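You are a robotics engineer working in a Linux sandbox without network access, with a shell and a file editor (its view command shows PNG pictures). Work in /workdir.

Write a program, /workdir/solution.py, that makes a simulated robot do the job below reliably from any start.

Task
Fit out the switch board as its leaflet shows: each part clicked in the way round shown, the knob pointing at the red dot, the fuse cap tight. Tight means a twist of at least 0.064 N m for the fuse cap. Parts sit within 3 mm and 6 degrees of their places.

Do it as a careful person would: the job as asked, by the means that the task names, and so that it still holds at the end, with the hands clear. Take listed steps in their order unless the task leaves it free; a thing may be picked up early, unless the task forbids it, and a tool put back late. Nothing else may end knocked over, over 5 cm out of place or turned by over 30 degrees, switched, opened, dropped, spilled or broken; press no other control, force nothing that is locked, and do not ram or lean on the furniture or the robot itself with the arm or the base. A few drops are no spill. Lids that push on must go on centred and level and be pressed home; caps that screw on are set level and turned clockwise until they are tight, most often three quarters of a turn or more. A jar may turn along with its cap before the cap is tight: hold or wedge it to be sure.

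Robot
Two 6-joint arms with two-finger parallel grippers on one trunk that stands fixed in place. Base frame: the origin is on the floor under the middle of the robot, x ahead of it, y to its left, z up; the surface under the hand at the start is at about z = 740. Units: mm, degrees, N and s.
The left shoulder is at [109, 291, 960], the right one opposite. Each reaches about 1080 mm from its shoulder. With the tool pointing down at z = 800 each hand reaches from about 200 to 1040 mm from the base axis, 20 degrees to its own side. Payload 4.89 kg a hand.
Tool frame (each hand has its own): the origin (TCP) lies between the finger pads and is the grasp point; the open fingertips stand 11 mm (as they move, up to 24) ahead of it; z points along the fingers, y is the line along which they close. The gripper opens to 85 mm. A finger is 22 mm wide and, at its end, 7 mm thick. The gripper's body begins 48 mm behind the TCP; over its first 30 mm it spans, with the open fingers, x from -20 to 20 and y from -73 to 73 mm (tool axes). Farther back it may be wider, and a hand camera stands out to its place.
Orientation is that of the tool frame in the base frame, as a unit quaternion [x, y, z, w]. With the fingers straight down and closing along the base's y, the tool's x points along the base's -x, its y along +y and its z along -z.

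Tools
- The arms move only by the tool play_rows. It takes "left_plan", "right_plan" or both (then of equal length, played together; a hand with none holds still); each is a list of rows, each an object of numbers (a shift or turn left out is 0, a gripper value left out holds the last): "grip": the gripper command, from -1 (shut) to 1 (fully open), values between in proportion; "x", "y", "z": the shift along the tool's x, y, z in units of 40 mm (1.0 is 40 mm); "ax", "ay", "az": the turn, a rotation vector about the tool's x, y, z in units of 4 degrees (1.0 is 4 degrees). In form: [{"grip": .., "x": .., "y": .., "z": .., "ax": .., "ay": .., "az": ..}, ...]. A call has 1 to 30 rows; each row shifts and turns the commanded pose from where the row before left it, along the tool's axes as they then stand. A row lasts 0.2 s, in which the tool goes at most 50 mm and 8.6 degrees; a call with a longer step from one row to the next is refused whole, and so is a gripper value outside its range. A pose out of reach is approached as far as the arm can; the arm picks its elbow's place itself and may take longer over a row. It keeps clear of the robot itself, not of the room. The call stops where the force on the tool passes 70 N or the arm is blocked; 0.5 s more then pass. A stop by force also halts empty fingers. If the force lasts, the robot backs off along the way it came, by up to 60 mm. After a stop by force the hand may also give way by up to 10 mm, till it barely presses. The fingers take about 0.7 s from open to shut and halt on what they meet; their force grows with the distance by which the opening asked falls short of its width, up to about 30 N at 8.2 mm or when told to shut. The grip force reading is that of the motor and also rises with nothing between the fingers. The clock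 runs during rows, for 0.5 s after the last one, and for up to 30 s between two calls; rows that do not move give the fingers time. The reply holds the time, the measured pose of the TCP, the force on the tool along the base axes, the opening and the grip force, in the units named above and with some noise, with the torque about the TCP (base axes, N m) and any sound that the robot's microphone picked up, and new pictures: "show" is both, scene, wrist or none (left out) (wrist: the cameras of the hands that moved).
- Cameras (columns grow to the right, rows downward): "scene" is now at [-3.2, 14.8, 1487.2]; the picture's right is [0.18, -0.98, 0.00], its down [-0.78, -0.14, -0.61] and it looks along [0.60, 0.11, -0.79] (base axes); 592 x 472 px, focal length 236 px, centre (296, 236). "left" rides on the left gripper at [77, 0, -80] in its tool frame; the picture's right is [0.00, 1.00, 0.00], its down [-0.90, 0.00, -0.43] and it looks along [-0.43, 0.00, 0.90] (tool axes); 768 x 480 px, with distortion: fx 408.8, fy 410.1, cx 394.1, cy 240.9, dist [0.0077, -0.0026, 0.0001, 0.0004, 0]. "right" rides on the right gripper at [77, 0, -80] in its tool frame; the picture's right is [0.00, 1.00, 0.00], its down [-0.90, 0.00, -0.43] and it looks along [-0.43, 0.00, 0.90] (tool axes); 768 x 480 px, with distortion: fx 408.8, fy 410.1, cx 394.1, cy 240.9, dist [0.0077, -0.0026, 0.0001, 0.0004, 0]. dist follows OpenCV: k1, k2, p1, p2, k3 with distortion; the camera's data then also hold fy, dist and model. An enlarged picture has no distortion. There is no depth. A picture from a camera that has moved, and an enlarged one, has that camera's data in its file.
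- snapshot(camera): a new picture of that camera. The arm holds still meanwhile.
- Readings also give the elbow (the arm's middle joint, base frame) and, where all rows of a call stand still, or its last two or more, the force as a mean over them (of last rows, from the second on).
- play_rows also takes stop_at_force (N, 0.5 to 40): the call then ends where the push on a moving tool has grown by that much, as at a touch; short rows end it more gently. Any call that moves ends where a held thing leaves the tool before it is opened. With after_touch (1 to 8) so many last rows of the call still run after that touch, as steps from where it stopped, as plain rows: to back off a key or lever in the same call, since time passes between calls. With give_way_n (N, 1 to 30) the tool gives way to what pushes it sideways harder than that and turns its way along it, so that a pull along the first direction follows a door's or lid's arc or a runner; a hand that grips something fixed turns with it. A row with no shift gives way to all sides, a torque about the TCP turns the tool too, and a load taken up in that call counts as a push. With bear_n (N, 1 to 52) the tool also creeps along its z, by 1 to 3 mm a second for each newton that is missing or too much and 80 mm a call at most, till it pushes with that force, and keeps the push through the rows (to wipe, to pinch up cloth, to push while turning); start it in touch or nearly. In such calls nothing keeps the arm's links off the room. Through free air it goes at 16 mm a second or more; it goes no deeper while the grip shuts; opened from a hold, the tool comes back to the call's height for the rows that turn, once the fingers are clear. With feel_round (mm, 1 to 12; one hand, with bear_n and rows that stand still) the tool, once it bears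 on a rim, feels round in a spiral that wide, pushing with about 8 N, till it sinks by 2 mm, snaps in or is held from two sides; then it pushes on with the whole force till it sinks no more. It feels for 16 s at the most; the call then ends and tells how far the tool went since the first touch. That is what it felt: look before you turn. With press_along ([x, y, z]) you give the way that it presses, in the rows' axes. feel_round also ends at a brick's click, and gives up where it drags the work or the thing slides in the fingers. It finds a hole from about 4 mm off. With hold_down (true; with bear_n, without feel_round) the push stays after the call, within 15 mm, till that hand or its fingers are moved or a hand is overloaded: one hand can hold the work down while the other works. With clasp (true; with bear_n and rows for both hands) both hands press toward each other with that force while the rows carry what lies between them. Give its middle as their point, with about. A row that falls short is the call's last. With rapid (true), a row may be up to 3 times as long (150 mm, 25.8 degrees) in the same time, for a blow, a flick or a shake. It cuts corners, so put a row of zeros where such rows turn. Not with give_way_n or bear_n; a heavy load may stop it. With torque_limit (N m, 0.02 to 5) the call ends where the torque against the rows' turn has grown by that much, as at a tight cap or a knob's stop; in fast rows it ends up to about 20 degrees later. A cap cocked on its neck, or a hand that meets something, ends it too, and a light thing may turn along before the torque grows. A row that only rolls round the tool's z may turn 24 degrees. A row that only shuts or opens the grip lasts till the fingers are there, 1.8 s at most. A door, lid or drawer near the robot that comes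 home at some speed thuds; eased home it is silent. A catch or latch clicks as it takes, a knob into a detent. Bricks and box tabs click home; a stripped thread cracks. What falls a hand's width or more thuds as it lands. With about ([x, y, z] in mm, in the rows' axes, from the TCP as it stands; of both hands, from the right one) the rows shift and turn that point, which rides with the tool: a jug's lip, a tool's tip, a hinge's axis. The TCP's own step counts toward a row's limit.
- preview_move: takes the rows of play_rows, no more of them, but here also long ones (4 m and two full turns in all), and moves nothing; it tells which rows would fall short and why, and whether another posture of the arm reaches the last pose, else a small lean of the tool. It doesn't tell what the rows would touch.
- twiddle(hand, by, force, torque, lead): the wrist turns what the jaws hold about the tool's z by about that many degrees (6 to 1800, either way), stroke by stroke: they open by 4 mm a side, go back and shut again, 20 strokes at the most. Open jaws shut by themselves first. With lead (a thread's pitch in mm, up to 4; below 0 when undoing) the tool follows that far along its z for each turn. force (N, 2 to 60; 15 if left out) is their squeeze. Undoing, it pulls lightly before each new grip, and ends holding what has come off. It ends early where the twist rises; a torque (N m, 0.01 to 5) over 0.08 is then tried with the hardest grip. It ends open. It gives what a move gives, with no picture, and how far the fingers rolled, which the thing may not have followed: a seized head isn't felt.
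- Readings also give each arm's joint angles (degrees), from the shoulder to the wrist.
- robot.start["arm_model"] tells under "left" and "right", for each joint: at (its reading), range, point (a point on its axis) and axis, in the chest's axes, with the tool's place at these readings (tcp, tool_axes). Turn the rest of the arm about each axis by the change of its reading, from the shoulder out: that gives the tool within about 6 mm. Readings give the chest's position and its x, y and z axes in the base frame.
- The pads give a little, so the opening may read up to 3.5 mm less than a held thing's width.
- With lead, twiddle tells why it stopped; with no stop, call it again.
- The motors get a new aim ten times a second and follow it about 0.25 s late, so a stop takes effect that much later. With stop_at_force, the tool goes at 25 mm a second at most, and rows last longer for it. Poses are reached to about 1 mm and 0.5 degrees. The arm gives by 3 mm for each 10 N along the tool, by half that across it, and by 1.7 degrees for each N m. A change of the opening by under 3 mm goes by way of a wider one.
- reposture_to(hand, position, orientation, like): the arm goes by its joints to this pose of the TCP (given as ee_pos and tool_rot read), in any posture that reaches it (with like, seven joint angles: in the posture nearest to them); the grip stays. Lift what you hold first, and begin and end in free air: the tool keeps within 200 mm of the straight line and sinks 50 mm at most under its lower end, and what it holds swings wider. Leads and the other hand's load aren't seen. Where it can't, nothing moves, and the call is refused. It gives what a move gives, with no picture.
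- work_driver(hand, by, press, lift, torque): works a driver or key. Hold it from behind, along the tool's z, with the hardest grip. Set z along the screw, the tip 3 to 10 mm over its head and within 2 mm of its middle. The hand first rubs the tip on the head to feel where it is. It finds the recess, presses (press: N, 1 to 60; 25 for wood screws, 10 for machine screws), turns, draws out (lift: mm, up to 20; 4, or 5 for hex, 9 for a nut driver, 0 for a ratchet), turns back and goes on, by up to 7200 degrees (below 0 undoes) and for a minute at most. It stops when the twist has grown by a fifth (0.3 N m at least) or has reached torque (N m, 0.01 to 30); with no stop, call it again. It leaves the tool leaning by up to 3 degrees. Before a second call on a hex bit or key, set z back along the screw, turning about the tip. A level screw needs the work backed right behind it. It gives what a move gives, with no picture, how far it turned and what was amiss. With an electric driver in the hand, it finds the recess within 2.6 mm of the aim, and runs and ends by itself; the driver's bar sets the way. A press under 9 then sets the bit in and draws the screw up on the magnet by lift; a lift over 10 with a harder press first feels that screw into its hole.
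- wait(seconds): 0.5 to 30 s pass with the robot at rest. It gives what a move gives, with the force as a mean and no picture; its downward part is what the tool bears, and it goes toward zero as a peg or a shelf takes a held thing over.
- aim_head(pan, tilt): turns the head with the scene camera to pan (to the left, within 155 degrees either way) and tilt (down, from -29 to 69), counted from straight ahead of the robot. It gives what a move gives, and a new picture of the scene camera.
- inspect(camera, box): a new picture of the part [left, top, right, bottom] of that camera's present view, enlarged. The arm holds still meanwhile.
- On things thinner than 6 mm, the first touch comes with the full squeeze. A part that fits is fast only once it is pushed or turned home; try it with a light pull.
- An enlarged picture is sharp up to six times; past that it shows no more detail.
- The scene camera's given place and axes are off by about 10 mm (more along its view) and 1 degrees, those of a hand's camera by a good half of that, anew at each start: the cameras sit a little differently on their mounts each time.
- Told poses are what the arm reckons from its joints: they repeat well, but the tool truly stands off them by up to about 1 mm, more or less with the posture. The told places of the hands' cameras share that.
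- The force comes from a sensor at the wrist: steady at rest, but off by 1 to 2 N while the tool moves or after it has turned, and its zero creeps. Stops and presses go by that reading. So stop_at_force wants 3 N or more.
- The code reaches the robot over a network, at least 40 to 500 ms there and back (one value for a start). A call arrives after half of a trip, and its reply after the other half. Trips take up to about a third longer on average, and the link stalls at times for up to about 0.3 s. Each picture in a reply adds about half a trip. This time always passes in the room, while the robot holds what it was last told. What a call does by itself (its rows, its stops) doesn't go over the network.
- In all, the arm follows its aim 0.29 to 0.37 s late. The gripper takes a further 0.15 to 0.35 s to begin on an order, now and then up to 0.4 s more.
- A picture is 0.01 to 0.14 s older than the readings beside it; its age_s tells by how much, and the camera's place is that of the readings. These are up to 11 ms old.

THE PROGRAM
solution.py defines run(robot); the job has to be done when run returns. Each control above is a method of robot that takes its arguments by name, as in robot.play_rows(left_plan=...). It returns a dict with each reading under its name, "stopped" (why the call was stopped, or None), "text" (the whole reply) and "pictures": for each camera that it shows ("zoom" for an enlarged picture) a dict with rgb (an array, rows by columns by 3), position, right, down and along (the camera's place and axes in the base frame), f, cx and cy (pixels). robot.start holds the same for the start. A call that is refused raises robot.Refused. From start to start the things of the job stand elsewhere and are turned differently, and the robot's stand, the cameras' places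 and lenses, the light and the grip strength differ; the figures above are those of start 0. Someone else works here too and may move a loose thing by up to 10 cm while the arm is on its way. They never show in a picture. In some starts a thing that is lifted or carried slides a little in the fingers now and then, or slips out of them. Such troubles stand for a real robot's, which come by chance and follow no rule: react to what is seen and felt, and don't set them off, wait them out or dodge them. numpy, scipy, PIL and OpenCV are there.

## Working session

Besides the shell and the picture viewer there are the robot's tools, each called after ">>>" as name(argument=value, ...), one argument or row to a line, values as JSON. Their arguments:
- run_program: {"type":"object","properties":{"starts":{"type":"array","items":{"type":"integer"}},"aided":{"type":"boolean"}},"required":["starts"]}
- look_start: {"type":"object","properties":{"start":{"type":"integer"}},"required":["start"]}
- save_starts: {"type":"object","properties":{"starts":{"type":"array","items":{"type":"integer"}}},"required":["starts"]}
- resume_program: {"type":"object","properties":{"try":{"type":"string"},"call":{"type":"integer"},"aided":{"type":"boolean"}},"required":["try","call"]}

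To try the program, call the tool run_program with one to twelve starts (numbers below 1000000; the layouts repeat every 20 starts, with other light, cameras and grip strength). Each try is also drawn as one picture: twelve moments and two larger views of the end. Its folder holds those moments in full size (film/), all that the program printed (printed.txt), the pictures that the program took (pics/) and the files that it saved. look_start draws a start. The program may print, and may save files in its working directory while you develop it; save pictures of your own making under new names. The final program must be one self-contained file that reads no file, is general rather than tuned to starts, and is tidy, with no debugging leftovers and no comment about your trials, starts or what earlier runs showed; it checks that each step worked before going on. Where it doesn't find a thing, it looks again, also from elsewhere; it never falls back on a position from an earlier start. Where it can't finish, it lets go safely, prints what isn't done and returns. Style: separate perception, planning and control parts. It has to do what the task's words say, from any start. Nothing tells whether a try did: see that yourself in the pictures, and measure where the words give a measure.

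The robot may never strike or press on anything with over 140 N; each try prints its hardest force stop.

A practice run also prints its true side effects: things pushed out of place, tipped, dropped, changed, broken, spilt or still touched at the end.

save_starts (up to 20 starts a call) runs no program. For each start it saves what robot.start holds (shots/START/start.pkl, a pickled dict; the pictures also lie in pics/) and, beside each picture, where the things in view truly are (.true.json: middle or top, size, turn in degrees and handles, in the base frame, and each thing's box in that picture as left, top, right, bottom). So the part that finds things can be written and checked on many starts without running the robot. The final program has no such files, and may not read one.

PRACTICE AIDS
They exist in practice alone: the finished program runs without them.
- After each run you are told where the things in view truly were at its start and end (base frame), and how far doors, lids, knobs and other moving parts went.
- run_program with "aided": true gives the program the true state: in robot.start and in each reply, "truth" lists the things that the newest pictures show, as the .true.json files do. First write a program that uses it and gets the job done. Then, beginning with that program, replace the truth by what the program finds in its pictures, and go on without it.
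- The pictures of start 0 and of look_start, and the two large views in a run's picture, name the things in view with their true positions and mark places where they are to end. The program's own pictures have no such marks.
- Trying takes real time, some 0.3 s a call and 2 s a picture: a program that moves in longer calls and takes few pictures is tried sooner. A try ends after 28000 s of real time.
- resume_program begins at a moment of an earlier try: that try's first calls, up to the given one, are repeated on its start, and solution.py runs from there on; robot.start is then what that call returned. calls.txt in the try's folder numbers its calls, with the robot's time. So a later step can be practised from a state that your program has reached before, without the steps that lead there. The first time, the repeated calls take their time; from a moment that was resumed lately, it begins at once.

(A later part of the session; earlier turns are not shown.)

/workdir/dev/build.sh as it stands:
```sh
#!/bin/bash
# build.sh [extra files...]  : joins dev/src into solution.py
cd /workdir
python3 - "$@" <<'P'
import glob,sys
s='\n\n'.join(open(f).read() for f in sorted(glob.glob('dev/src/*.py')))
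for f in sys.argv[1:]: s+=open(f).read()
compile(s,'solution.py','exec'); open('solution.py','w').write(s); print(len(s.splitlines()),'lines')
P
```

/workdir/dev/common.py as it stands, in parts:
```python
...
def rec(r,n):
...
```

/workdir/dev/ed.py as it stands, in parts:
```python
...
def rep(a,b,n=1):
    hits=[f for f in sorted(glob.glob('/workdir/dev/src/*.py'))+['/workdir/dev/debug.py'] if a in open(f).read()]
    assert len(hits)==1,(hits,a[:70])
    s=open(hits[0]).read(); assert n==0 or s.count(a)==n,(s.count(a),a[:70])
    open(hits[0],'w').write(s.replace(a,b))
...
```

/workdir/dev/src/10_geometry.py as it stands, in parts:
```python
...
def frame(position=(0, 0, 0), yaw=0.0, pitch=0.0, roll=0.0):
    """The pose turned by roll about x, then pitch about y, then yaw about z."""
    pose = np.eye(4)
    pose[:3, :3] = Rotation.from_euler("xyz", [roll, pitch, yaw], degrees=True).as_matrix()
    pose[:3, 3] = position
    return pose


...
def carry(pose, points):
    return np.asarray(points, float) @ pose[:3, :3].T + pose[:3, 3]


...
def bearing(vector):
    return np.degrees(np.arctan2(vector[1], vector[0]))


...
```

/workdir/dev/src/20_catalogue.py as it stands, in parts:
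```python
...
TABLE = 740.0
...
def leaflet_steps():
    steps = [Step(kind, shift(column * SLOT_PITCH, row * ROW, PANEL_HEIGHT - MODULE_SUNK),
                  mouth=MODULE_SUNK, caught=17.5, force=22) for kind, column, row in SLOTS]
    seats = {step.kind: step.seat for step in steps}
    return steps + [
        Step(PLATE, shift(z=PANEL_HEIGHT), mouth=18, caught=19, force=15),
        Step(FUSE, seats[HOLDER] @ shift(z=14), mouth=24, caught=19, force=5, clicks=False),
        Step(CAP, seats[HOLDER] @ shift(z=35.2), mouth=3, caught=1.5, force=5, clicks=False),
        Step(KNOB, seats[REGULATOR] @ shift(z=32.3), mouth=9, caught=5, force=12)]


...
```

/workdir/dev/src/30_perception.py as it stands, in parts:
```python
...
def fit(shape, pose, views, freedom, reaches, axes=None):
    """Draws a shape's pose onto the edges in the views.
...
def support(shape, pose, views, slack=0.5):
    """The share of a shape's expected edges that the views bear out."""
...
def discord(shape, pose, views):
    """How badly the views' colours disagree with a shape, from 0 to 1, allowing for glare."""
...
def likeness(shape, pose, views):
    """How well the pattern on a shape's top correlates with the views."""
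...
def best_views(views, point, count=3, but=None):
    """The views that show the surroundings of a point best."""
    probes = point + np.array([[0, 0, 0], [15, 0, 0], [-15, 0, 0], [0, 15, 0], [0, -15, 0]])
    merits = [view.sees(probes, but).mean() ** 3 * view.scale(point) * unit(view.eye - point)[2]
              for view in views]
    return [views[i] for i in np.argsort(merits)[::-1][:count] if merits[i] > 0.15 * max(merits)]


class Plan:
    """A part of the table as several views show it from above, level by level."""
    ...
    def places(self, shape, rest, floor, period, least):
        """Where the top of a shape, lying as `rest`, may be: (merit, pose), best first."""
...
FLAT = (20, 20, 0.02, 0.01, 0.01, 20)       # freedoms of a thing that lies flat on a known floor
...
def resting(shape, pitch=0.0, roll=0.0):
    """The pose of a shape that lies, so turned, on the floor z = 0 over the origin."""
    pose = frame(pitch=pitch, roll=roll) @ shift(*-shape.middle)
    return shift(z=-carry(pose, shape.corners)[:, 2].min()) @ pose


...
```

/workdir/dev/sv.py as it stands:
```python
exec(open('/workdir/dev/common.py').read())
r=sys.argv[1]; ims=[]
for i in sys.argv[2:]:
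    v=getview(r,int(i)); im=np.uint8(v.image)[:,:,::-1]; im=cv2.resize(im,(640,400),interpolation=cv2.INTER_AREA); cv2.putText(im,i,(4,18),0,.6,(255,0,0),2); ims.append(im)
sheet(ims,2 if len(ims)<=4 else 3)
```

```bash
cd /workdir && cat dev/ed.py dev/sl.py dev/lg.sh && python3 - <<'P'
exec(open('dev/ed.py').read())
rep("mouth=3, caught=1.5, force=5","mouth=3, caught=4, force=5")
P
dev/build.sh dev/debug.py; df -h /workdir | tail -1; du -sh runs
```

```text
import glob
def rep(a,b,n=1):
    hits=[f for f in sorted(glob.glob('/workdir/dev/src/*.py'))+['/workdir/dev/debug.py'] if a in open(f).read()]
    assert len(hits)==1,(hits,a[:70])
    s=open(hits[0]).read(); assert n==0 or s.count(a)==n,(s.count(a),a[:70])
    open(hits[0],'w').write(s.replace(a,b))
def between(a,b,new):
    """replace from the start of a up to (not including) b"""
    hits=[f for f in sorted(glob.glob('/workdir/dev/src/*.py')) if a in open(f).read()]
    assert len(hits)==1,(hits,a[:70])
    s=open(hits[0]).read(); assert s.count(a)==1,(s.count(a),a); i=s.index(a); j=s.index(b,i+1) if b else len(s)
    open(hits[0],'w').write(s[:i]+new+s[j:])
import sys,glob,re
for d in sorted(glob.glob('/workdir/runs/%s*'%sys.argv[1])):
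    L=open(d+'/log.txt').read().splitlines(); step=''
    print('==',d.split('/')[-1],L[-1][:100])
    for l in L:
        if '>> fit_part' in l: step=l.split('(')[1][:-1].strip()
        m=re.search(r'slid \[(.*?)\] \[(.*?)\]',l)
        if m:
            a=[float(x) for x in (m[1]+' '+m[2]).split()]
            if max(map(abs,a))>2.5 and len(sys.argv)>2: print('  ',l[:11],step,'slid',a,l[l.find('TRUE'):].split(' d')[-1])
        if 'SETBACK' in l or 'Error' in l or ('   !' in l and "['heard: snap']" not in l and 'twiddle' not in l) or 'put_down' in l:
            print('  ',re.sub(r'; the commanded pose is now the measured one|   ! play_rows| hand| in row \d+','',l)[:130],'|',step)
#!/bin/bash
# lg.sh run from to [width]
awk -v a=$2 -v b=$3 '$1>=a && $1<=b' /workdir/runs/$1/log.txt | sed -E 's/ +/ /g; s/(track #[0-9]+) \(<[^>]*>/\1/; s/(find_in_hand #[0-9]+) \(<[^>]*>/\1/; s/(identify #[0-9]+) \( \[\[[^]]*\][^]]*\]/\1/; s/plan \( <[^>]*>[^)]*\)/plan/; s/mounting panel/P/g; s/; the commanded pose is now the measured one//' | cut -c1-${4:-190}
2005 lines
/dev/vda        252G  2.8G   79G   4% /
1.4G	runs
```

>>> run_program(
  starts=[20,21,23,27],
  aided=true,
)

```text
start 20: the program ran to its end; ended at 712 s after 357 calls; force stops 0; side effects: none; picture: runs/022_start20/film.png
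truly, at the start (base frame, mm): mounting panel middle [549.0, 69.0, 768.0], turned 174.0 degrees; white fuse middle [533.0, -225.0, 760.0], turned -90.0 degrees; light switch middle [569.0, 417.0, 762.0], turned -11.0 degrees; light switch middle [540.0, 313.0, 762.0], turned -90.0 degrees; light switch middle [735.0, 386.0, 762.0], turned 146.0 degrees; light switch middle [710.0, 238.0, 762.0], turned 107.0 degrees; fan regulator middle [425.0, 458.0, 760.0], turned 179.0 degrees; fuse holder middle [593.0, 253.0, 763.0], turned -78.0 degrees; indicator lamp middle [402.0, 224.0, 757.0], turned 73.0 degrees; power switch middle [600.0, 309.0, 762.0], turned -15.0 degrees; socket module middle [717.0, 489.0, 756.0], turned -84.0 degrees; blank module middle [383.0, 313.0, 756.0], turned 165.0 degrees; fuse cap middle [530.0, -336.0, 753.0], turned -171.0 degrees; face plate middle [706.0, -277.0, 760.0], turned -84.0 degrees; regulator knob middle [428.0, -148.0, 747.0], turned -143.0 degrees; white parts tray middle [628.0, 340.0, 747.0], turned -90.0 degrees
truly, at the end (base frame, mm): mounting panel middle [549.0, 68.0, 768.0], turned 174.0 degrees; light switch middle [579.0, 31.0, 793.0], turned 174.0 degrees; light switch middle [601.0, 28.0, 793.0], turned 174.0 degrees; light switch middle [534.0, 34.0, 793.0], turned 174.0 degrees; light switch middle [556.0, 32.0, 793.0], turned 174.0 degrees; fan regulator middle [500.0, 38.0, 795.0], turned 175.0 degrees; fuse holder middle [608.0, 98.0, 794.0], turned 174.0 degrees; indicator lamp middle [586.0, 100.0, 792.0], turned -6.0 degrees; power switch middle [563.0, 102.0, 793.0], turned 174.0 degrees; socket module middle [530.0, 105.0, 791.0], turned 174.0 degrees; blank module middle [496.0, 109.0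, 791.0], turned 174.0 degrees; fuse cap middle [608.0, 98.0, 816.0], turned 7.0 degrees; face plate middle [549.0, 68.0, 801.0], turned -5.0 degrees; regulator knob middle [500.0, 38.0, 815.0], turned 174.0 degrees; green duster middle [548.0, 604.0, 753.0], its own corners [[502.0, 544.0, 746.0], [515.0, 552.0, 753.0], [489.0, 569.0, 747.0], [545.0, 537.0, 753.0]], 29% lying open; yellow cloth middle [568.0, -502.0, 759.0], its own corners [[665.0, -576.0, 741.0], [621.0, -481.0, 741.0], [455.0, -411.0, 741.0], [594.0, -498.0, 787.0]], 27% lying open

start 21: the program ran to its end; ended at 687 s after 332 calls; force stops 0; side effects: none; picture: runs/022_start21/film.png
truly, at the start (base frame, mm): mounting panel middle [677.0, 6.0, 768.0], turned -93.0 degrees; white fuse middle [583.0, -275.0, 760.0], turned -90.0 degrees; light switch middle [395.0, 264.0, 758.0], turned -169.0 degrees; light switch middle [590.0, 263.0, 762.0], turned -90.0 degrees; light switch middle [674.0, 317.0, 762.0], turned -90.0 degrees; light switch middle [661.0, 217.0, 762.0], turned -19.0 degrees; fan regulator middle [791.0, 377.0, 764.0], turned -7.0 degrees; fuse holder middle [509.0, 139.0, 759.0], turned -76.0 degrees; indicator lamp middle [612.0, 445.0, 757.0], turned -98.0 degrees; power switch middle [739.0, 302.0, 762.0], turned 100.0 degrees; socket module middle [584.0, 349.0, 760.0], turned 71.0 degrees; blank module middle [461.0, 268.0, 756.0], turned 67.0 degrees; fuse cap middle [564.0, -310.0, 753.0], turned -166.0 degrees; face plate middle [718.0, -275.0, 760.0], turned -90.0 degrees; regulator knob middle [446.0, -124.0, 747.0], turned 41.0 degrees; white parts tray middle [678.0, -275.0, 749.0], turned -90.0 degrees
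truly, at the end (base frame, mm): mounting panel middle [677.0, 6.0, 768.0], turned -93.0 degrees; light switch middle [712.0, -8.0, 793.0], turned -93.0 degrees; light switch middle [714.0, 37.0, 793.0], turned -93.0 degrees; light switch middle [713.0, 15.0, 793.0], turned -93.0 degrees; light switch middle [716.0, 60.0, 793.0], turned -93.0 degrees; fan regulator middle [709.0, -41.0, 795.0], turned -93.0 degrees; fuse holder middle [645.0, 64.0, 794.0], turned -93.0 degrees; indicator lamp middle [644.0, 41.0, 792.0], turned -94.0 degrees; power switch middle [643.0, 19.0, 793.0], turned -93.0 degrees; socket module middle [641.0, -15.0, 791.0], turned -93.0 degrees; blank module middle [639.0, -48.0, 791.0], turned 87.0 degrees; face plate middle [677.0, 6.0, 801.0], turned -93.0 degrees; regulator knob middle [709.0, -41.0, 815.0], turned -93.0 degrees; green duster middle [598.0, 554.0, 753.0], its own corners [[552.0, 494.0, 746.0], [565.0, 502.0, 753.0], [539.0, 519.0, 747.0], [595.0, 487.0, 753.0]], 29% lying open; yellow cloth middle [618.0, -552.0, 759.0], its own corners [[715.0, -626.0, 741.0], [671.0, -531.0, 741.0], [505.0, -461.0, 741.0], [644.0, -548.0, 787.0]], 27% lying open

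start 23: the program ran to its end; ended at 654 s after 339 calls; force stops 0; side effects: none; picture: runs/022_start23/film.png
truly, at the start (base frame, mm): mounting panel middle [705.0, 11.0, 768.0], turned -90.0 degrees; white fuse middle [579.0, -285.0, 760.0], turned -84.0 degrees; light switch middle [654.0, 447.0, 758.0], turned 135.0 degrees; light switch middle [571.0, 260.0, 762.0], turned -76.0 degrees; light switch middle [674.0, 317.0, 762.0], turned -90.0 degrees; light switch middle [668.0, 193.0, 762.0], turned -112.0 degrees; fan regulator middle [918.0, 296.0, 760.0], turned -49.0 degrees; fuse holder middle [574.0, 325.0, 763.0], turned -173.0 degrees; indicator lamp middle [411.0, 366.0, 757.0], turned -163.0 degrees; power switch middle [684.0, 243.0, 762.0], turned 114.0 degrees; socket module middle [551.0, -38.0, 756.0], turned 74.0 degrees; blank module middle [511.0, 269.0, 756.0], turned -4.0 degrees; fuse cap middle [552.0, -340.0, 753.0], turned 53.0 degrees; face plate middle [743.0, -327.0, 760.0], turned 160.0 degrees; regulator knob middle [483.0, -237.0, 747.0], turned -54.0 degrees; white parts tray middle [678.0, 290.0, 747.0], turned -90.0 degrees
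truly, at the end (base frame, mm): mounting panel middle [705.0, 11.0, 768.0], turned -89.0 degrees; light switch middle [740.0, 0.0, 793.0], turned -90.0 degrees; light switch middle [740.0, 45.0, 793.0], turned -89.0 degrees; light switch middle [740.0, 23.0, 793.0], turned -89.0 degrees; light switch middle [739.0, 68.0, 793.0], turned -89.0 degrees; fan regulator middle [740.0, -33.0, 795.0], turned -89.0 degrees; fuse holder middle [669.0, 67.0, 794.0], turned -89.0 degrees; indicator lamp middle [670.0, 45.0, 792.0], turned -89.0 degrees; power switch middle [670.0, 22.0, 793.0], turned -89.0 degrees; socket module middle [670.0, -12.0, 791.0], turned -90.0 degrees; blank module middle [671.0, -45.0, 791.0], turned -90.0 degrees; fuse cap middle [669.0, 67.0, 816.0], turned -97.0 degrees; face plate middle [705.0, 11.0, 801.0], turned 91.0 degrees; regulator knob middle [740.0, -33.0, 815.0], turned -89.0 degrees; green duster middle [598.0, 554.0, 753.0], its own corners [[552.0, 494.0, 746.0], [565.0, 502.0, 753.0], [539.0, 519.0, 747.0], [595.0, 487.0, 753.0]], 29% lying open; yellow cloth middle [618.0, -552.0, 759.0], its own corners [[715.0, -626.0, 741.0], [671.0, -531.0, 741.0], [505.0, -461.0, 741.0], [644.0, -548.0, 787.0]], 27% lying open

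start 27: the program ran to its end; ended at 660 s after 325 calls; force stops 0; side effects: none; picture: runs/022_start27/film.png
truly, at the start (base frame, mm): mounting panel middle [724.0, 70.0, 768.0], turned -92.0 degrees; white fuse middle [633.0, -225.0, 760.0], turned -90.0 degrees; light switch middle [695.0, 385.0, 762.0], turned 4.0 degrees; light switch middle [618.0, 327.0, 762.0], turned 102.0 degrees; light switch middle [805.0, 352.0, 762.0], turned 66.0 degrees; light switch middle [724.0, 260.0, 762.0], turned -90.0 degrees; fan regulator middle [532.0, 165.0, 760.0], turned 53.0 degrees; fuse holder middle [464.0, 311.0, 759.0], turned -15.0 degrees; indicator lamp middle [803.0, 534.0, 757.0], turned 34.0 degrees; power switch middle [711.0, 306.0, 762.0], turned 126.0 degrees; socket module middle [841.0, 264.0, 760.0], turned 90.0 degrees; blank module middle [780.0, 419.0, 760.0], turned -126.0 degrees; fuse cap middle [545.0, -318.0, 749.0], turned -56.0 degrees; face plate middle [802.0, -281.0, 760.0], turned -24.0 degrees; regulator knob middle [527.0, -115.0, 747.0], turned -42.0 degrees; white parts tray middle [728.0, 340.0, 747.0], turned -90.0 degrees
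truly, at the end (base frame, mm): mounting panel middle [723.0, 70.0, 768.0], turned -91.0 degrees; light switch middle [758.0, 58.0, 793.0], turned -91.0 degrees; light switch middle [760.0, 103.0, 793.0], turned -91.0 degrees; light switch middle [759.0, 80.0, 793.0], turned -92.0 degrees; light switch middle [760.0, 125.0, 793.0], turned -91.0 degrees; fan regulator middle [757.0, 24.0, 795.0], turned -91.0 degrees; fuse holder middle [690.0, 127.0, 794.0], turned -91.0 degrees; indicator lamp middle [690.0, 104.0, 792.0], turned 89.0 degrees; power switch middle [689.0, 82.0, 793.0], turned -91.0 degrees; socket module middle [688.0, 48.0, 791.0], turned -92.0 degrees; blank module middle [687.0, 14.0, 791.0], turned -91.0 degrees; face plate middle [723.0, 70.0, 801.0], turned -91.0 degrees; regulator knob middle [757.0, 24.0, 815.0], turned -91.0 degrees; green duster middle [648.0, 604.0, 753.0], its own corners [[602.0, 544.0, 746.0], [615.0, 552.0, 753.0], [589.0, 569.0, 747.0], [645.0, 537.0, 753.0]], 29% lying open; yellow cloth middle [668.0, -502.0, 759.0], its own corners [[765.0, -576.0, 741.0], [721.0, -481.0, 741.0], [555.0, -411.0, 741.0], [694.0, -498.0, 787.0]], 27% lying open
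```

```bash
cd /workdir; python3 dev/sl.py 022 s; for r in 20 21 23 27; do cat runs/022_start$r/printed.txt; done; ls runs/022_start21 | grep -v -E "^(rec|view)_"; grep -n "fit_part" runs/022_start21/log.txt | tail -4
```

```text
== 022_start20  357  711.6 END 14 12 0 cpu 59
     22   27.7 SETBACK the mounting panel is not to be seen | 
    137  273.1 light switch slid [-0.4, -0.1, 3.2, 0.0, 0.4, -0.2] [0.7 0.7 0.1] y175.0 t0 
    209  407.1 power switch slid [-0.8, -0.4, 4.9, 0.2, 0.8, 0.1] [-0.4  0.5  0. ] y174.0 t1 
    331  668.4  ['stopped (right): the torque grew by the amount asked'] | fuse cap
== 022_start21  332  687.3 END 14 12 0 cpu 54
    181  360.1 SETBACK the power switch is not where it was seen | power switch
    198  394.8 power switch slid [0.3, 0.3, 7.6, 0.0, 0.1, -0.0] [-0.1 -0.  -0.4] y-93.0 t0 
    234  464.1 socket module slid [-0.9, -0.2, 3.1, -0.1, -0.0, 0.0] [ 0.5  0.7 -0.2] y-94.0 t0 
    306  640.5  ['stopped (right): the torque grew by the amount asked'] | fuse cap
== 022_start23  339  653.6 END 14 12 0 cpu 57
    133  251.1 fan regulator slid [0.0, -0.0, 8.8, -0.1, -0.6, 0.1] [ 0.4 -0.8 -0.6] y-90.0 t1 
    151  282.5 indicator lamp slid [-0.4, -0.1, 3.1, -0.0, 1.1, 0.1] [0.1 0.6 0. ] y-90.0 t1 
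    243  445.7  ['stopped (right): the held thing left the tool'] | face plate
    243  445.7 SETBACK the face plate slipped from the grip | face plate
    312  610.3  ['stopped (right): the torque grew by the amount asked'] | fuse cap
== 022_start27  325  659.7 END 14 12 0 cpu 50
    299  616.1  ['stopped (right): the torque grew by the amount asked'] | fuse cap
calls.txt
film
film.png
log.txt
pics
printed.txt
solution.py
148: 243  481.7 >> fit_part ( face plate)
161: 261  517.9 >> fit_part ( fuse)
174: 280  551.2 >> fit_part ( fuse cap)
190: 308  643.5 >> fit_part ( regulator knob)
```

View /workdir/runs/022_start21/film.png

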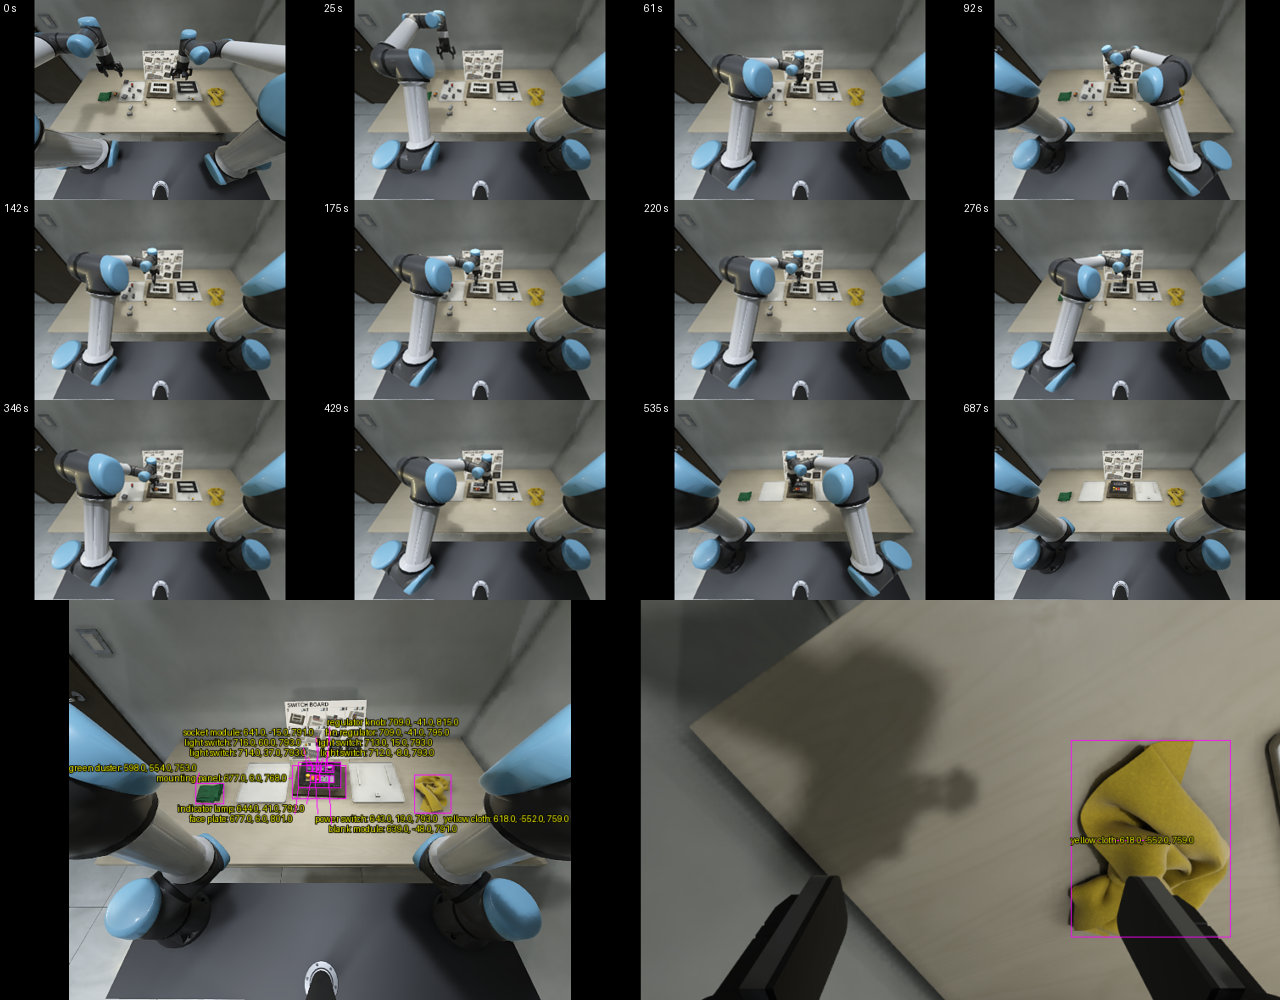

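```bash
cd /workdir && dev/lg.sh 022_start20 0 75 260; echo; dev/lg.sh 022_start23 232 275 220
```

```text
 22 27.7 find_board #1 ( (v1 v2 v3 v4 v5 v6 v7 v8 v9 v10) P) -> None None cpu1.6
 22 27.7 SETBACK the P is not to be seen
 22 27.7 >> recover ()
 44 62.1 find_board #2 ( (v11 v12 v13 v14 v15 v16 v17 v18 v19 v20) P) -> None <P [552.9 61.2 740. ] y-185.0 t0.0 s0.31> cpu1.4
 56 86.1 calibrate #3 ( (v16 v17 v18 v19 v20 v21 v22 v23 v24 v25 v26) <P [552.9 61.2 740. ] y-185.0 t0.0 s0.31> 24) -> <P [548.9 69. 740. ] y-185.6 t0.0 s1.00> [-0.6 2. -5.8] [ 0.3 -0.5 0. ] lev 0.0 cpu2.7
 58 94.0 feel (L [[548.9 69. 812.8] y58.1 t0.0] 5) -> True at [-0.2 -0.3 7.8] [-0.1 -0.2 0.3] F[-0.1, -0.4, 0.9] 
 58 94.0 calibrate #4 ( (v16 v17 v18 v19 v20 v21 v22 v23 v24 v25 v26) <P [548.9 69. 740. ] y-185.6 t0.0 s1.00> 8) -> <P [549. 69. 740.] y-185.6 t0.0 s1.00> [-0.6 2. -5.7] [ 0.3 -0.5 0. ] lev 0.2 
 71 121.2 calibrate #5 ( (v11 v12 v13 v14 v15 v27 v28 v29 v30 v31 v32) <P [549. 69. 740.] y-185.6 t0.0 s1.00> 24) -> <P [549.2 68.3 740. ] y-185.7 t0.0 s1.00> [ 5.4 0.3 -8.8] [0.3 0. 0.5] lev 0.0 cpu3.2
 73 129.6 feel (R [[549.2 68.3 812.8] y86.7 t0.0] 5) -> True at [-0.1 -0.3 8.2] [-0.1 -0.1 0.1] F[-0.8, -0.2, 1.2] 
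 73 129.6 calibrate #6 ( (v11 v12 v13 v14 v15 v27 v28 v29 v30 v31 v32) <P [549.2 68.3 740. ] y-185.7 t0.0 s1.00> 8) -> <P [549.2 68.3 740. ] y-185.7 t0.0 s1.00> [ 5.5 0.4 -9. ] [0.3 0. 0.5] lev -0.2 
 73 129.6 find_plate #7 ( (v11 v12 v13 v14 v15 v16 v17 v18 v19 v20 v21 v22 v23 v24 v25 v26 v27 v28 v29 v30 v31 v32)) -> None (<face plate [ 705.9 -276.7 754. ] y-264.3 t1.0 s0.68>) cpu1.3
 73 129.6 find_trays #8 ( (v11 v12 v13 v14 v15 v16 v17 v18 v19 v20 v21 v22 v23 v24 v25 v26 v27 v28 v29 v30 v31 v32)) -> None (<P [549. 69. 740.] y-185.6 t0.0 s1.00> <leaflet [895.9 81.5 740.1] y-92.1 t0.0 s0.70> <module tray [627.3 339.9 740. ] y-270.0 t0.0 s0
 73 129.6 find_parts #9 -> (<fan regulator [424.1 458.5 740. ] y-180.7 t0.0 s0.92> <light switch [734.6 386.4 744. ] y-214.1 t0.0 s0.86> <indicator lamp [401.8 224.7 740. ] y73.2 t0.0 s0.85> <regulator knob [ 427.6 -147.7 740. ] y-141.9 t0.0 s0.84> <light swit
 73 129.6 >> fit_part ( light switch)
 73 129.6 plan -> (T(c0.7 s1 w45 o57 [[539.5 313.4 781.9] y89.8 t0.0] [[601.5 28.7 830.4] y-5.6 t0.0]) True) 

 234 426.3 ! play_rows ['heard: snap']
 234 426.3 feel (L [[670.3 -11.4 819.7] y90.4 t0.0] 22.00) -> True at [-0. -0. 11.] [ 0.2 -0. -0. ] F[0.5, 0.0, 0.9] 
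 235 427.6 press ( L socket module) -> -0.03 
 235 427.6 >> fit_part ( face plate)
 235 427.6 plan -> (T(c2.8 s-1 w23.6 o35.6 [[ 743. -326.7 781.3] y-20.3 t1.6] [[705.2 11.3 842.8] y-89.6 t0.0]) True) 
 238 437.4 track #39 (v53) (20 20 6 5 5 20)) -> <face plate [ 743.2 -327.2 754.5] y-200.3 t1.6 s0.77> TRUE face plate d[ 0.2 -0.1 -1. ] y160.0 t2 
 238 437.4 plan -> (T(c2.6 s-1 w23.6 o35.6 [[ 743.1 -326.5 781.4] y-20.3 t1.6] [[705.2 11.3 842.8] y-89.6 t0.0]) True) 
 240 441.0 feel (R [[ 743.1 -326.5 781.4] y-20.3 t1.6] 5) -> False at [-0.9 0.8 -0.3] [0.3 0.1 0.4] F[0.7, -0.1, -0.2] 
 241 442.3 grasp (R <face plate [-1.1 -0. 26.7] y-180.0 t180.0 s1.00> 23.60) -> None 23.8 
 243 445.7 ! play_rows ['stopped in row 7 (right hand): the held thing left the tool']
 243 445.7 SETBACK the face plate slipped from the grip
 243 445.7 >> recover ()
 250 456.4 find_board #40 ( (v54 v55 v56) P) -> None <P [704.9 11.4 739.9] y-89.5 t0.0 s0.81> 
 250 456.4 find_plate #41 ( (v54 v55 v56) (756.00 742.00 760.00 797.00 807.00)) -> None (<face plate [ 741.4 -328. 754.6] y-203.2 t1.6 s0.72>) cpu5.1
 250 456.4 >> fit_part ( face plate)
 250 456.4 plan -> (T(c3.0 s-1 w23.6 o35.6 [[ 741.4 -327.2 781.5] y-23.2 t1.6] [[704.9 11.4 842.8] y-89.5 t0.0]) True) 
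 252 466.0 track #42 (v57) (20 20 6 5 5 20)) -> <face plate [ 741.2 -328. 754.3] y-203.2 t1.7 s0.78> TRUE face plate d[-0.8 0.2 -1.2] y157.0 t2 
 252 466.0 plan -> (T(c2.6 s-1 w23.6 o35.6 [[ 741.1 -327.2 781.2] y-23.2 t1.7] [[704.9 11.4 842.8] y-89.5 t0.0]) True) 
 254 469.6 feel (R [[ 741.1 -327.2 781.2] y-23.2 t1.7] 5) -> False at [-0.2 1.1 -0.6] [ 0.2 -0.1 -0. ] F[0.0, -0.6, 0.2] 
 255 471.1 grasp (R <face plate [-0.6 -0. 26.4] y-180.0 t180.0 s1.00> 23.60) -> None 23.8 
 258 475.9 find_in_hand #43 v58) -> <face plate [-0.4 -0.5 26. ] y-179.9 t179.5 s0.78> slid [ 0.2 -0.5 -0.3] [0.5 0.3 0.1] TRUE face plate d[ 0.4 0.7 -1.4] y90.0 t1 
 258 475.9 track #44 (v58 v58)) -> <P [704.9 11.9 739.9] y-89.5 t0.0 s0.83> TRUE P d[-0.1 -0.1 9.9] y-89.0 t0 
 258 475.9 aim ( R face plate) -> [[705.2 12.4 822.9] y-89.4 t0.5] 
 261 480.3 feel (R [[705.2 12.4 819.9] y-89.4 t0.5] 6) -> True at [-0.5 0.2 13. ] [0.2 0.2 0.2] F[-1.4, -0.2, -0.3] 
 266 489.1 ! play_rows ['heard: snap']
 266 489.1 feel (R [[704.9 11.9 822.2] y-89.5 t0.0] 15.00) -> True at [ 0.7 -0.2 7.6] [ 0. 0.3 -0.2] F[-0.7, -0.2, 1.1] 
 267 490.4 press ( R face plate) -> 0.13 
 267 490.4 >> fit_part ( fuse)
 267 490.4 plan -> (T(c0.1 s-1 w6.2 o18.2 [[ 582.3 -285.3 784.1] y-114.6 t0.0] [[669.5 67.9 848. ] y-104.5 t0.0]) True) 
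 269 494.4 identify #45 (v59)) -> <fuse [ 578.5 -285. 744. ] y-108.9 t0.0 s0.51> TRUE white fuse d[-0.5 -0. -0. ] y-84.0 t0 
 269 494.4 plan -> (T(c0.2 s-1 w6.2 o18.2 [[ 578.5 -285. 784.1] y-108.9 t0.0] [[669.5 67.9 848. ] y-104.5 t0.0]) True) 
 271 498.1 feel (R [[ 578.5 -285. 784.1] y-108.9 t0.0] 5) -> False at [ 0.5 -0.2 0.6] [0. 0.2 0.2] F[-0.3, 0.4, 0.1] 
 272 499.4 grasp (R <fuse [ 0.1 0. 40.7] y0.0 t180.0 s1.00> 6.20) -> None 6.2 
```

```bash
cd /workdir && dev/lg.sh 022_start21 261 340 220
```

```text
 261 517.9 press ( R face plate) -> -0.23 
 261 517.9 >> fit_part ( fuse)
 261 517.9 plan -> (T(c0.1 s-1 w6.2 o18.2 [[ 584.1 -274.6 784.1] y60.2 t0.0] [[645.6 64. 848. ] y56.7 t0.0]) True) 
 263 521.9 identify #44 (v59)) -> <fuse [ 583.2 -274.8 744. ] y-90.7 t0.0 s0.58> TRUE white fuse d[ 0.2 0.2 -0. ] y-90.0 t0 
 263 521.9 plan -> (T(c0.1 s-1 w6.2 o18.2 [[ 583.2 -274.8 784.1] y59.3 t0.0] [[645.6 64. 848. ] y56.7 t0.0]) True) 
 265 526.2 feel (R [[ 583.2 -274.8 784.1] y59.3 t0.0] 5) -> False at [ 0.1 -0.2 -0.9] [-0. -0. -0.] F[-0.3, -0.2, 0.2] 
 266 527.8 grasp (R <fuse [-0.1 -0. 39.2] y-210.0 t180.0 s1.00> 6.20) -> None 6.0 
 270 533.0 find_in_hand #45 v61) -> <fuse [-0.1 -0.4 40.1] y-210.0 t179.8 s0.71> slid [-0. -0.4 0.9] [-0.1 0.2 0. ] TRUE white fuse d[ 0.4 0.1 -0.3] y-94.0 t1 
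 270 533.0 track #46 (v60 v61)) -> <P [677.4 5.8 739.9] y-93.2 t0.0 s0.70> TRUE P d[ 0.4 -0.2 9.9] y-93.0 t0 
 270 533.0 aim ( R fuse) -> [[645.1 64. 829. ] y56.8 t0.2] 
 273 538.2 feel (R [[645.1 64. 826. ] y56.8 t0.2] 6) -> True at [ 0.4 0.3 25.2] [-0. 0.1 0. ] F[-0.7, -0.3, 0.5] 
 274 541.0 feel (R [[645.1 64. 826. ] y56.8 t0.2] 10) -> True at [ 0.1 0.1 10.9] [ 0.4 -0.3 0. ] F[1.3, -0.6, 0.9] 
 279 549.7 feel (R [[645.6 63.9 842.3] y56.8 t0.0] 5.00) -> True at [-0.4 -0.3 2.4] [-0. -0. -0.1] F[0.3, -0.6, 1.0] 
 280 551.2 press ( R fuse) -> -0.05 
 280 551.2 >> fit_part ( fuse cap)
 280 551.2 plan -> (T(c0.4 s-1 w18.6 o30.6 [[ 564.4 -309.2 770.6] y17.1 t0.0] [[645.6 63.9 840.8] y11.8 t0.0]) True) 
 282 555.5 identify #47 (v62)) -> <fuse cap [ 564. -309.7 744. ] y44.5 t0.0 s0.69> TRUE fuse cap d[ 0. 0.3 -0. ] y-166.0 t0 
 282 555.5 plan -> (T(c0.5 s-1 w18.6 o30.6 [[ 564. -309.7 770.6] y14.5 t0.0] [[645.6 63.9 840.8] y11.8 t0.0]) True) 
 284 559.9 feel (R [[ 564. -309.7 770.6] y14.5 t0.0] 5) -> False at [-0.3 0.7 0.4] [-0.1 -0. 0.2] F[-0.3, 0.3, -0.2] 
 285 561.4 grasp (R <fuse cap [-0.1 -0. 27. ] y-30.0 t180.0 s1.00> 18.60) -> None 18.9 
 289 566.8 find_in_hand #48 v64) -> <fuse cap [-0.3 -0.6 27.5] y-30.0 t179.7 s0.85> slid [-0.1 -0.6 0.5] [-0.1 -0.3 0. ] TRUE fuse cap d[-0.5 -0.1 0.1] y-169.0 t1 
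 289 566.8 track #49 (v63 v64)) -> <P [677.2 6.1 739.9] y-93.1 t0.0 s0.73> TRUE P d[ 0.2 0.1 12.4] y-93.0 t0 
 289 566.8 aim ( R fuse cap) -> [[645. 64.8 837.6] y11.9 t0.3] 
 292 572.0 feel (R [[645. 64.8 834.6] y11.9 t0.3] 6) -> True at [-0.2 -0.1 3.6] [-0.2 0.1 -0.1] F[-0.3, -0.6, 0.2] 
 297 579.7 feel (R [[645.3 64.2 849.5] y11.9 t0.0] 5.00) -> True at [ 0.4 -0.2 2.7] [-0. -0. -0.] F[-1.0, -0.5, 0.6] 
 298 581.0 press ( R fuse cap) -> 0.24 
 303 636.2 ! twiddle ['fingers rolled: 543.0', 'strokes: 6', 'stopped: the twist at the wrist rose to the torque asked for']
 303 636.2 screw (R 0.13 2.00) -> (543.00 True) 
 306 640.5 ! play_rows ['stopped in row 3 (right hand): the torque grew by the amount asked']
 307 642.1 holds_twist (R 0.11) -> True 
 308 643.5 >> fit_part ( regulator knob)
 308 643.5 plan -> (T(c0.6 s-1 w26.9 o38.9 [[ 446.7 -124.1 765.8] y56.2 t0.0] [[709.6 -40.7 838. ] y-78.1 t0.0]) True) 
 310 647.8 identify #50 (v65)) -> <regulator knob [ 446.3 -124. 740. ] y39.8 t0.0 s1.06> TRUE regulator knob d[0.3 0. 0.5] y41.0 t0 
 310 647.8 plan -> (T(c0.6 s-1 w26.9 o38.9 [[ 446.3 -124. 765.8] y54.8 t0.0] [[709.6 -40.7 838. ] y-78.1 t0.0]) True) 
 312 652.1 feel (R [[ 446.3 -124. 765.8] y54.8 t0.0] 5) -> False at [ 0.9 -0.1 -0.2] [-0. 0. 0.2] F[0.5, -0.4, 0.1] 
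 313 653.8 grasp (R <regulator knob [ 0.4 -0. 25.6] y15.0 t180.0 s1.00> 26.90) -> None 26.5 
 317 660.7 find_in_hand #51 v67) -> <regulator knob [ 0.4 -0.2 25.3] y13.6 t179.3 s0.92> slid [ 0.1 -0.2 -0.3] [-0. -0.7 -1.4] TRUE regulator knob d[-0.4 1.6 1. ] y-92.0 t0 
 317 660.7 track #52 (v66 v67)) -> <P [676.9 6.5 739.9] y-93.1 t0.0 s0.70> TRUE P d[-0.1 0.4 16. ] y-93.0 t0 
 317 660.7 aim ( R regulator knob) -> [[709.7 -41. 832.5] y-79.5 t0.7] 
 320 666.3 ! play_rows ['heard: snap']
 320 666.3 feel (R [[709.7 -41. 829.5] y-79.5 t0.7] 6) -> True at [-0.1 0.5 3.2] [-0.2 -0.1 0. ] F[-0.9, 0.6, -2.4] 
 325 674.3 feel (R [[709.4 -40.4 840. ] y-78.1 t0.0] 12.00) -> True at [0.1 0.1 5.8] [ 0. -0.2 -0.2] F[0.6, -0.7, 1.1] 
 326 675.6 press ( R regulator knob) -> -0.21 
 330 679.1 track #53 (v68 v69)) -> <P [676.9 6.4 739.9] y-93.0 t0.0 s0.66> TRUE P d[-0.1 0.4 16. ] y-93.0 t0 
 330 679.1 identify #54 (v69)) -> <regulator knob [709.4 -40.1 807.2] y-94.0 t0.0 s0.91> TRUE regulator knob d[ 0.4 0.9 -0.3] y-93.0 t0 
 330 679.1 check_pointer ( R regulator knob) -> True 
 332 687.3 END 14 12 0 cpu 54
```

```bash
cd /workdir && cat dev/common.py && cat > dev/t11.py <<'P'
exec(open('/workdir/dev/common.py').read())
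(sc,views,kind),_=rec('022_start20',1)
print(sc.leaflet.pose[:3,3],sc.leaflet.score)
for v in views: v.covers=[]
plan=Plan(views,*sc.area,4)
shape=kind.shape
for m,pose in plan.places(shape,resting(shape),TABLE,180,0.05)[:6]:
    vs=best_views(plan.views,carry(pose,shape.middle),4,but=shape)
    out=[]
    for turn in (0,180):
        f=fit(shape,pose@frame(yaw=turn),vs,FLAT,(9,6,4,2.5,1.5)); out.append((f[:2,3].round(),round(bearing(f[:3,0])),round(support(shape,f,vs,2),2),round(discord(shape,f,vs),2),round(likeness(shape,f,vs),2)))
    print(round(m,2),pose[:3,3],round(bearing(pose[:3,0])),[v.idx for v in vs],out)
P
python3 dev/t11.py; python3 dev/sv.py 022_start20 1 2 3 4 5 6 7 8 9 10
```

```text
import os
os.environ['OMP_NUM_THREADS']='1'; os.environ['OPENBLAS_NUM_THREADS']='1'
import glob,pickle,time,sys,json
for _f in sorted(glob.glob('/workdir/dev/src/*.py')): exec(compile(open(_f).read(),_f,'exec'))
cv2.setNumThreads(1)
np.set_printoptions(precision=2,suppress=True,linewidth=170)
NOM=np.eye(4); NOM[:3,:3]=Rotation.from_matrix(np.array([[0,1,0],[-.9027,0,-.4302],[-.4302,0,.9027]]).T).as_matrix(); NOM[:3,3]=[77,0,-80]
def mkview(pic,cam,op=85):
    v=View(pic,cam,np.eye(4),op); v.told_tool=v.told@inverse(NOM); return v
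def load(s):
    D=pickle.load(open(glob.glob(f'/workdir/runs/00[67]_start{s}/data.pkl')[0],'rb'))
    cams={h:Camera() for h in ('left','right')}
    S=[mkview(p,cams[h]) for h,p in D['survey']]
    C={h:[mkview(p,cams[h]) for hh,p in D['cal'] if hh==h] for h in cams}
    T=list({(t['name'],tuple(t['centre'])):t for t in D['truth']}.values())
    return cams,S,C,T
def draw(view,things,sc=1):
    im=cv2.resize(np.uint8(view.image.clip(0,255))[:,:,::-1],None,fx=sc,fy=sc,interpolation=cv2.INTER_CUBIC)
    for t in things:
        P,Tn,L=visible_outline(t.kind.shape,t.pose,view)
        for a,b in zip((view.project(P-Tn*L[:,None]*.25)+.5)*sc-.5,(view.project(P+Tn*L[:,None]*.25)+.5)*sc-.5):
            cv2.line(im,tuple(np.int32(a*16)),tuple(np.int32(b*16)),(255,0,255),1,cv2.LINE_AA,4)
    return im
def cmp(t,T):
    g=min((g for g in T if 'size' in g and (max(g['size'])>100)==(t.kind.shape.radius>60) and ('tray' in g['name'])==('tray' in t.kind.name)),key=lambda g:np.linalg.norm(t.middle-g['centre']))
    dy=min((wrap(bearing(t.pose[:3,0])-g['yaw']+k) for k in t.kind.turns),key=abs)
    return g,t.middle-g['centre'],dy
KINDS={k.name:k for k in NARROW+WIDE+(CAP,KNOB,PLATE)}; KINDS['white fuse']=FUSE
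def truth_thing(g):
    k=KINDS[g['name']]; return Thing(k,frame((*g['centre'][:2],g['foot_top_z'][0]),g['yaw']))
def prep(s):
    cams,S,C,T=load(s); f=f'/tmp/prep{s}.pkl'
    if not os.path.exists(f):
        panel=find_large(board_after(0),Plan(S,(300,-400),(1000,400),4),740)
        for h in cams: p=calibrate(cams[h],C[h],panel)
        L=[p,find_large(PLATE,Plan(S,(280,-650),(1100,650),3),756,PROPPED),find_leaflet(S[:4])]
        for v in S: v.covers=L[:3]
        plan=Plan(S,(280,-650),(1100,650),3)
        L+=[find_large(MODULE_TRAY,plan,740,others=L[:2])]; L+=[find_large(PLATE_TRAY,plan,740,others=[p,L[3]])]
        pickle.dump(({h:c.__dict__ for h,c in cams.items()},[t.pose for t in L]),open(f,'wb'))
    cd,ps=pickle.load(open(f,'rb'))
    for h in cams: cams[h].__dict__.update(cd[h])
    L=[Thing(k,p) for k,p in zip((board_after(0),PLATE,LEAFLET,MODULE_TRAY,PLATE_TRAY),ps)]
    for v in S: v.covers=L[:3]
    return S,L,T
def crop(v,P,things=(),r=40,out=200,txt=''):
    u=v.project(np.array(P,float)); k=out/2/(r*v.scale(np.array(P,float)))
    im=cv2.warpAffine(np.uint8(v.image.clip(0,255))[:,:,::-1],np.array([[k,0,out/2-k*u[0]],[0,k,out/2-k*u[1]]]),(out,out),flags=cv2.INTER_CUBIC)
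    for t in things:
        for a in (v.project(visible_outline(t.kind.shape,t.pose,v)[0])-u)*k+out/2: cv2.circle(im,tuple(np.int32(a*16)),10,(255,0,255),-1,cv2.LINE_AA,4)
    for i,l in enumerate(txt.split('\n')): cv2.putText(im,l,(2,12+13*i),0,.42,(255,0,0),1,cv2.LINE_AA)
    return im
def sheet(ims,cols,name='/workdir/dev/m.png'):
    ims=ims+[0*ims[0]]*(-len(ims)%cols); cv2.imwrite(name,np.vstack([np.hstack(ims[i:i+cols]) for i in range(0,len(ims),cols)]))
def rundir(r): return glob.glob(f'/workdir/runs/{r}')[0]
def getview(r,idx,cam=None):
    p,told,op,truth=pickle.load(open(f'{rundir(r)}/view_{idx:03d}.pkl','rb')); p=dict(p); p['rgb']=cv2.imdecode(p['rgb'],1)
    v=View(p,cam or Camera(),told,op); v.truth=truth; v.idx=idx; return v
def rec(r,n):
    class U(pickle.Unpickler):
        def persistent_load(s,o):
            if isinstance(o,str): return eval(o)
            if o[0]=='thing': return Thing(*o[1:])
            if o[0]=='camera': c=Camera(); c.__dict__.update(o[1]); return c
            if o[0]=='scene': c=Scene(); c.__dict__.update(o[1]); return c
            if o[0]=='view':
                c=Camera(); c.__dict__.update(o[2]); v=getview(r,o[1],c); v.covers=o[3]; return v
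    return U(open(glob.glob(f'{rundir(r)}/rec_{n:03d}_*')[0],'rb')).load()[0]
def recs(pattern,word,name=''):
    """(run, number, log line) of the recorded calls"""
    for d in sorted(glob.glob(f'/workdir/runs/{pattern}')):
        for l in open(d+'/log.txt'):
            m=re.search(word+r' #(\d+)',l)
            if m and re.search(name,l): yield d.split('/')[-1],int(m[1]),lTraceback (most recent call last):
  File "/workdir/dev/t11.py", line 2, in <module>
    (sc,views,kind),_=rec('022_start20',1)
    ^^^^^^^^^^^^^^^^^
ValueError: too many values to unpack (expected 2)
```

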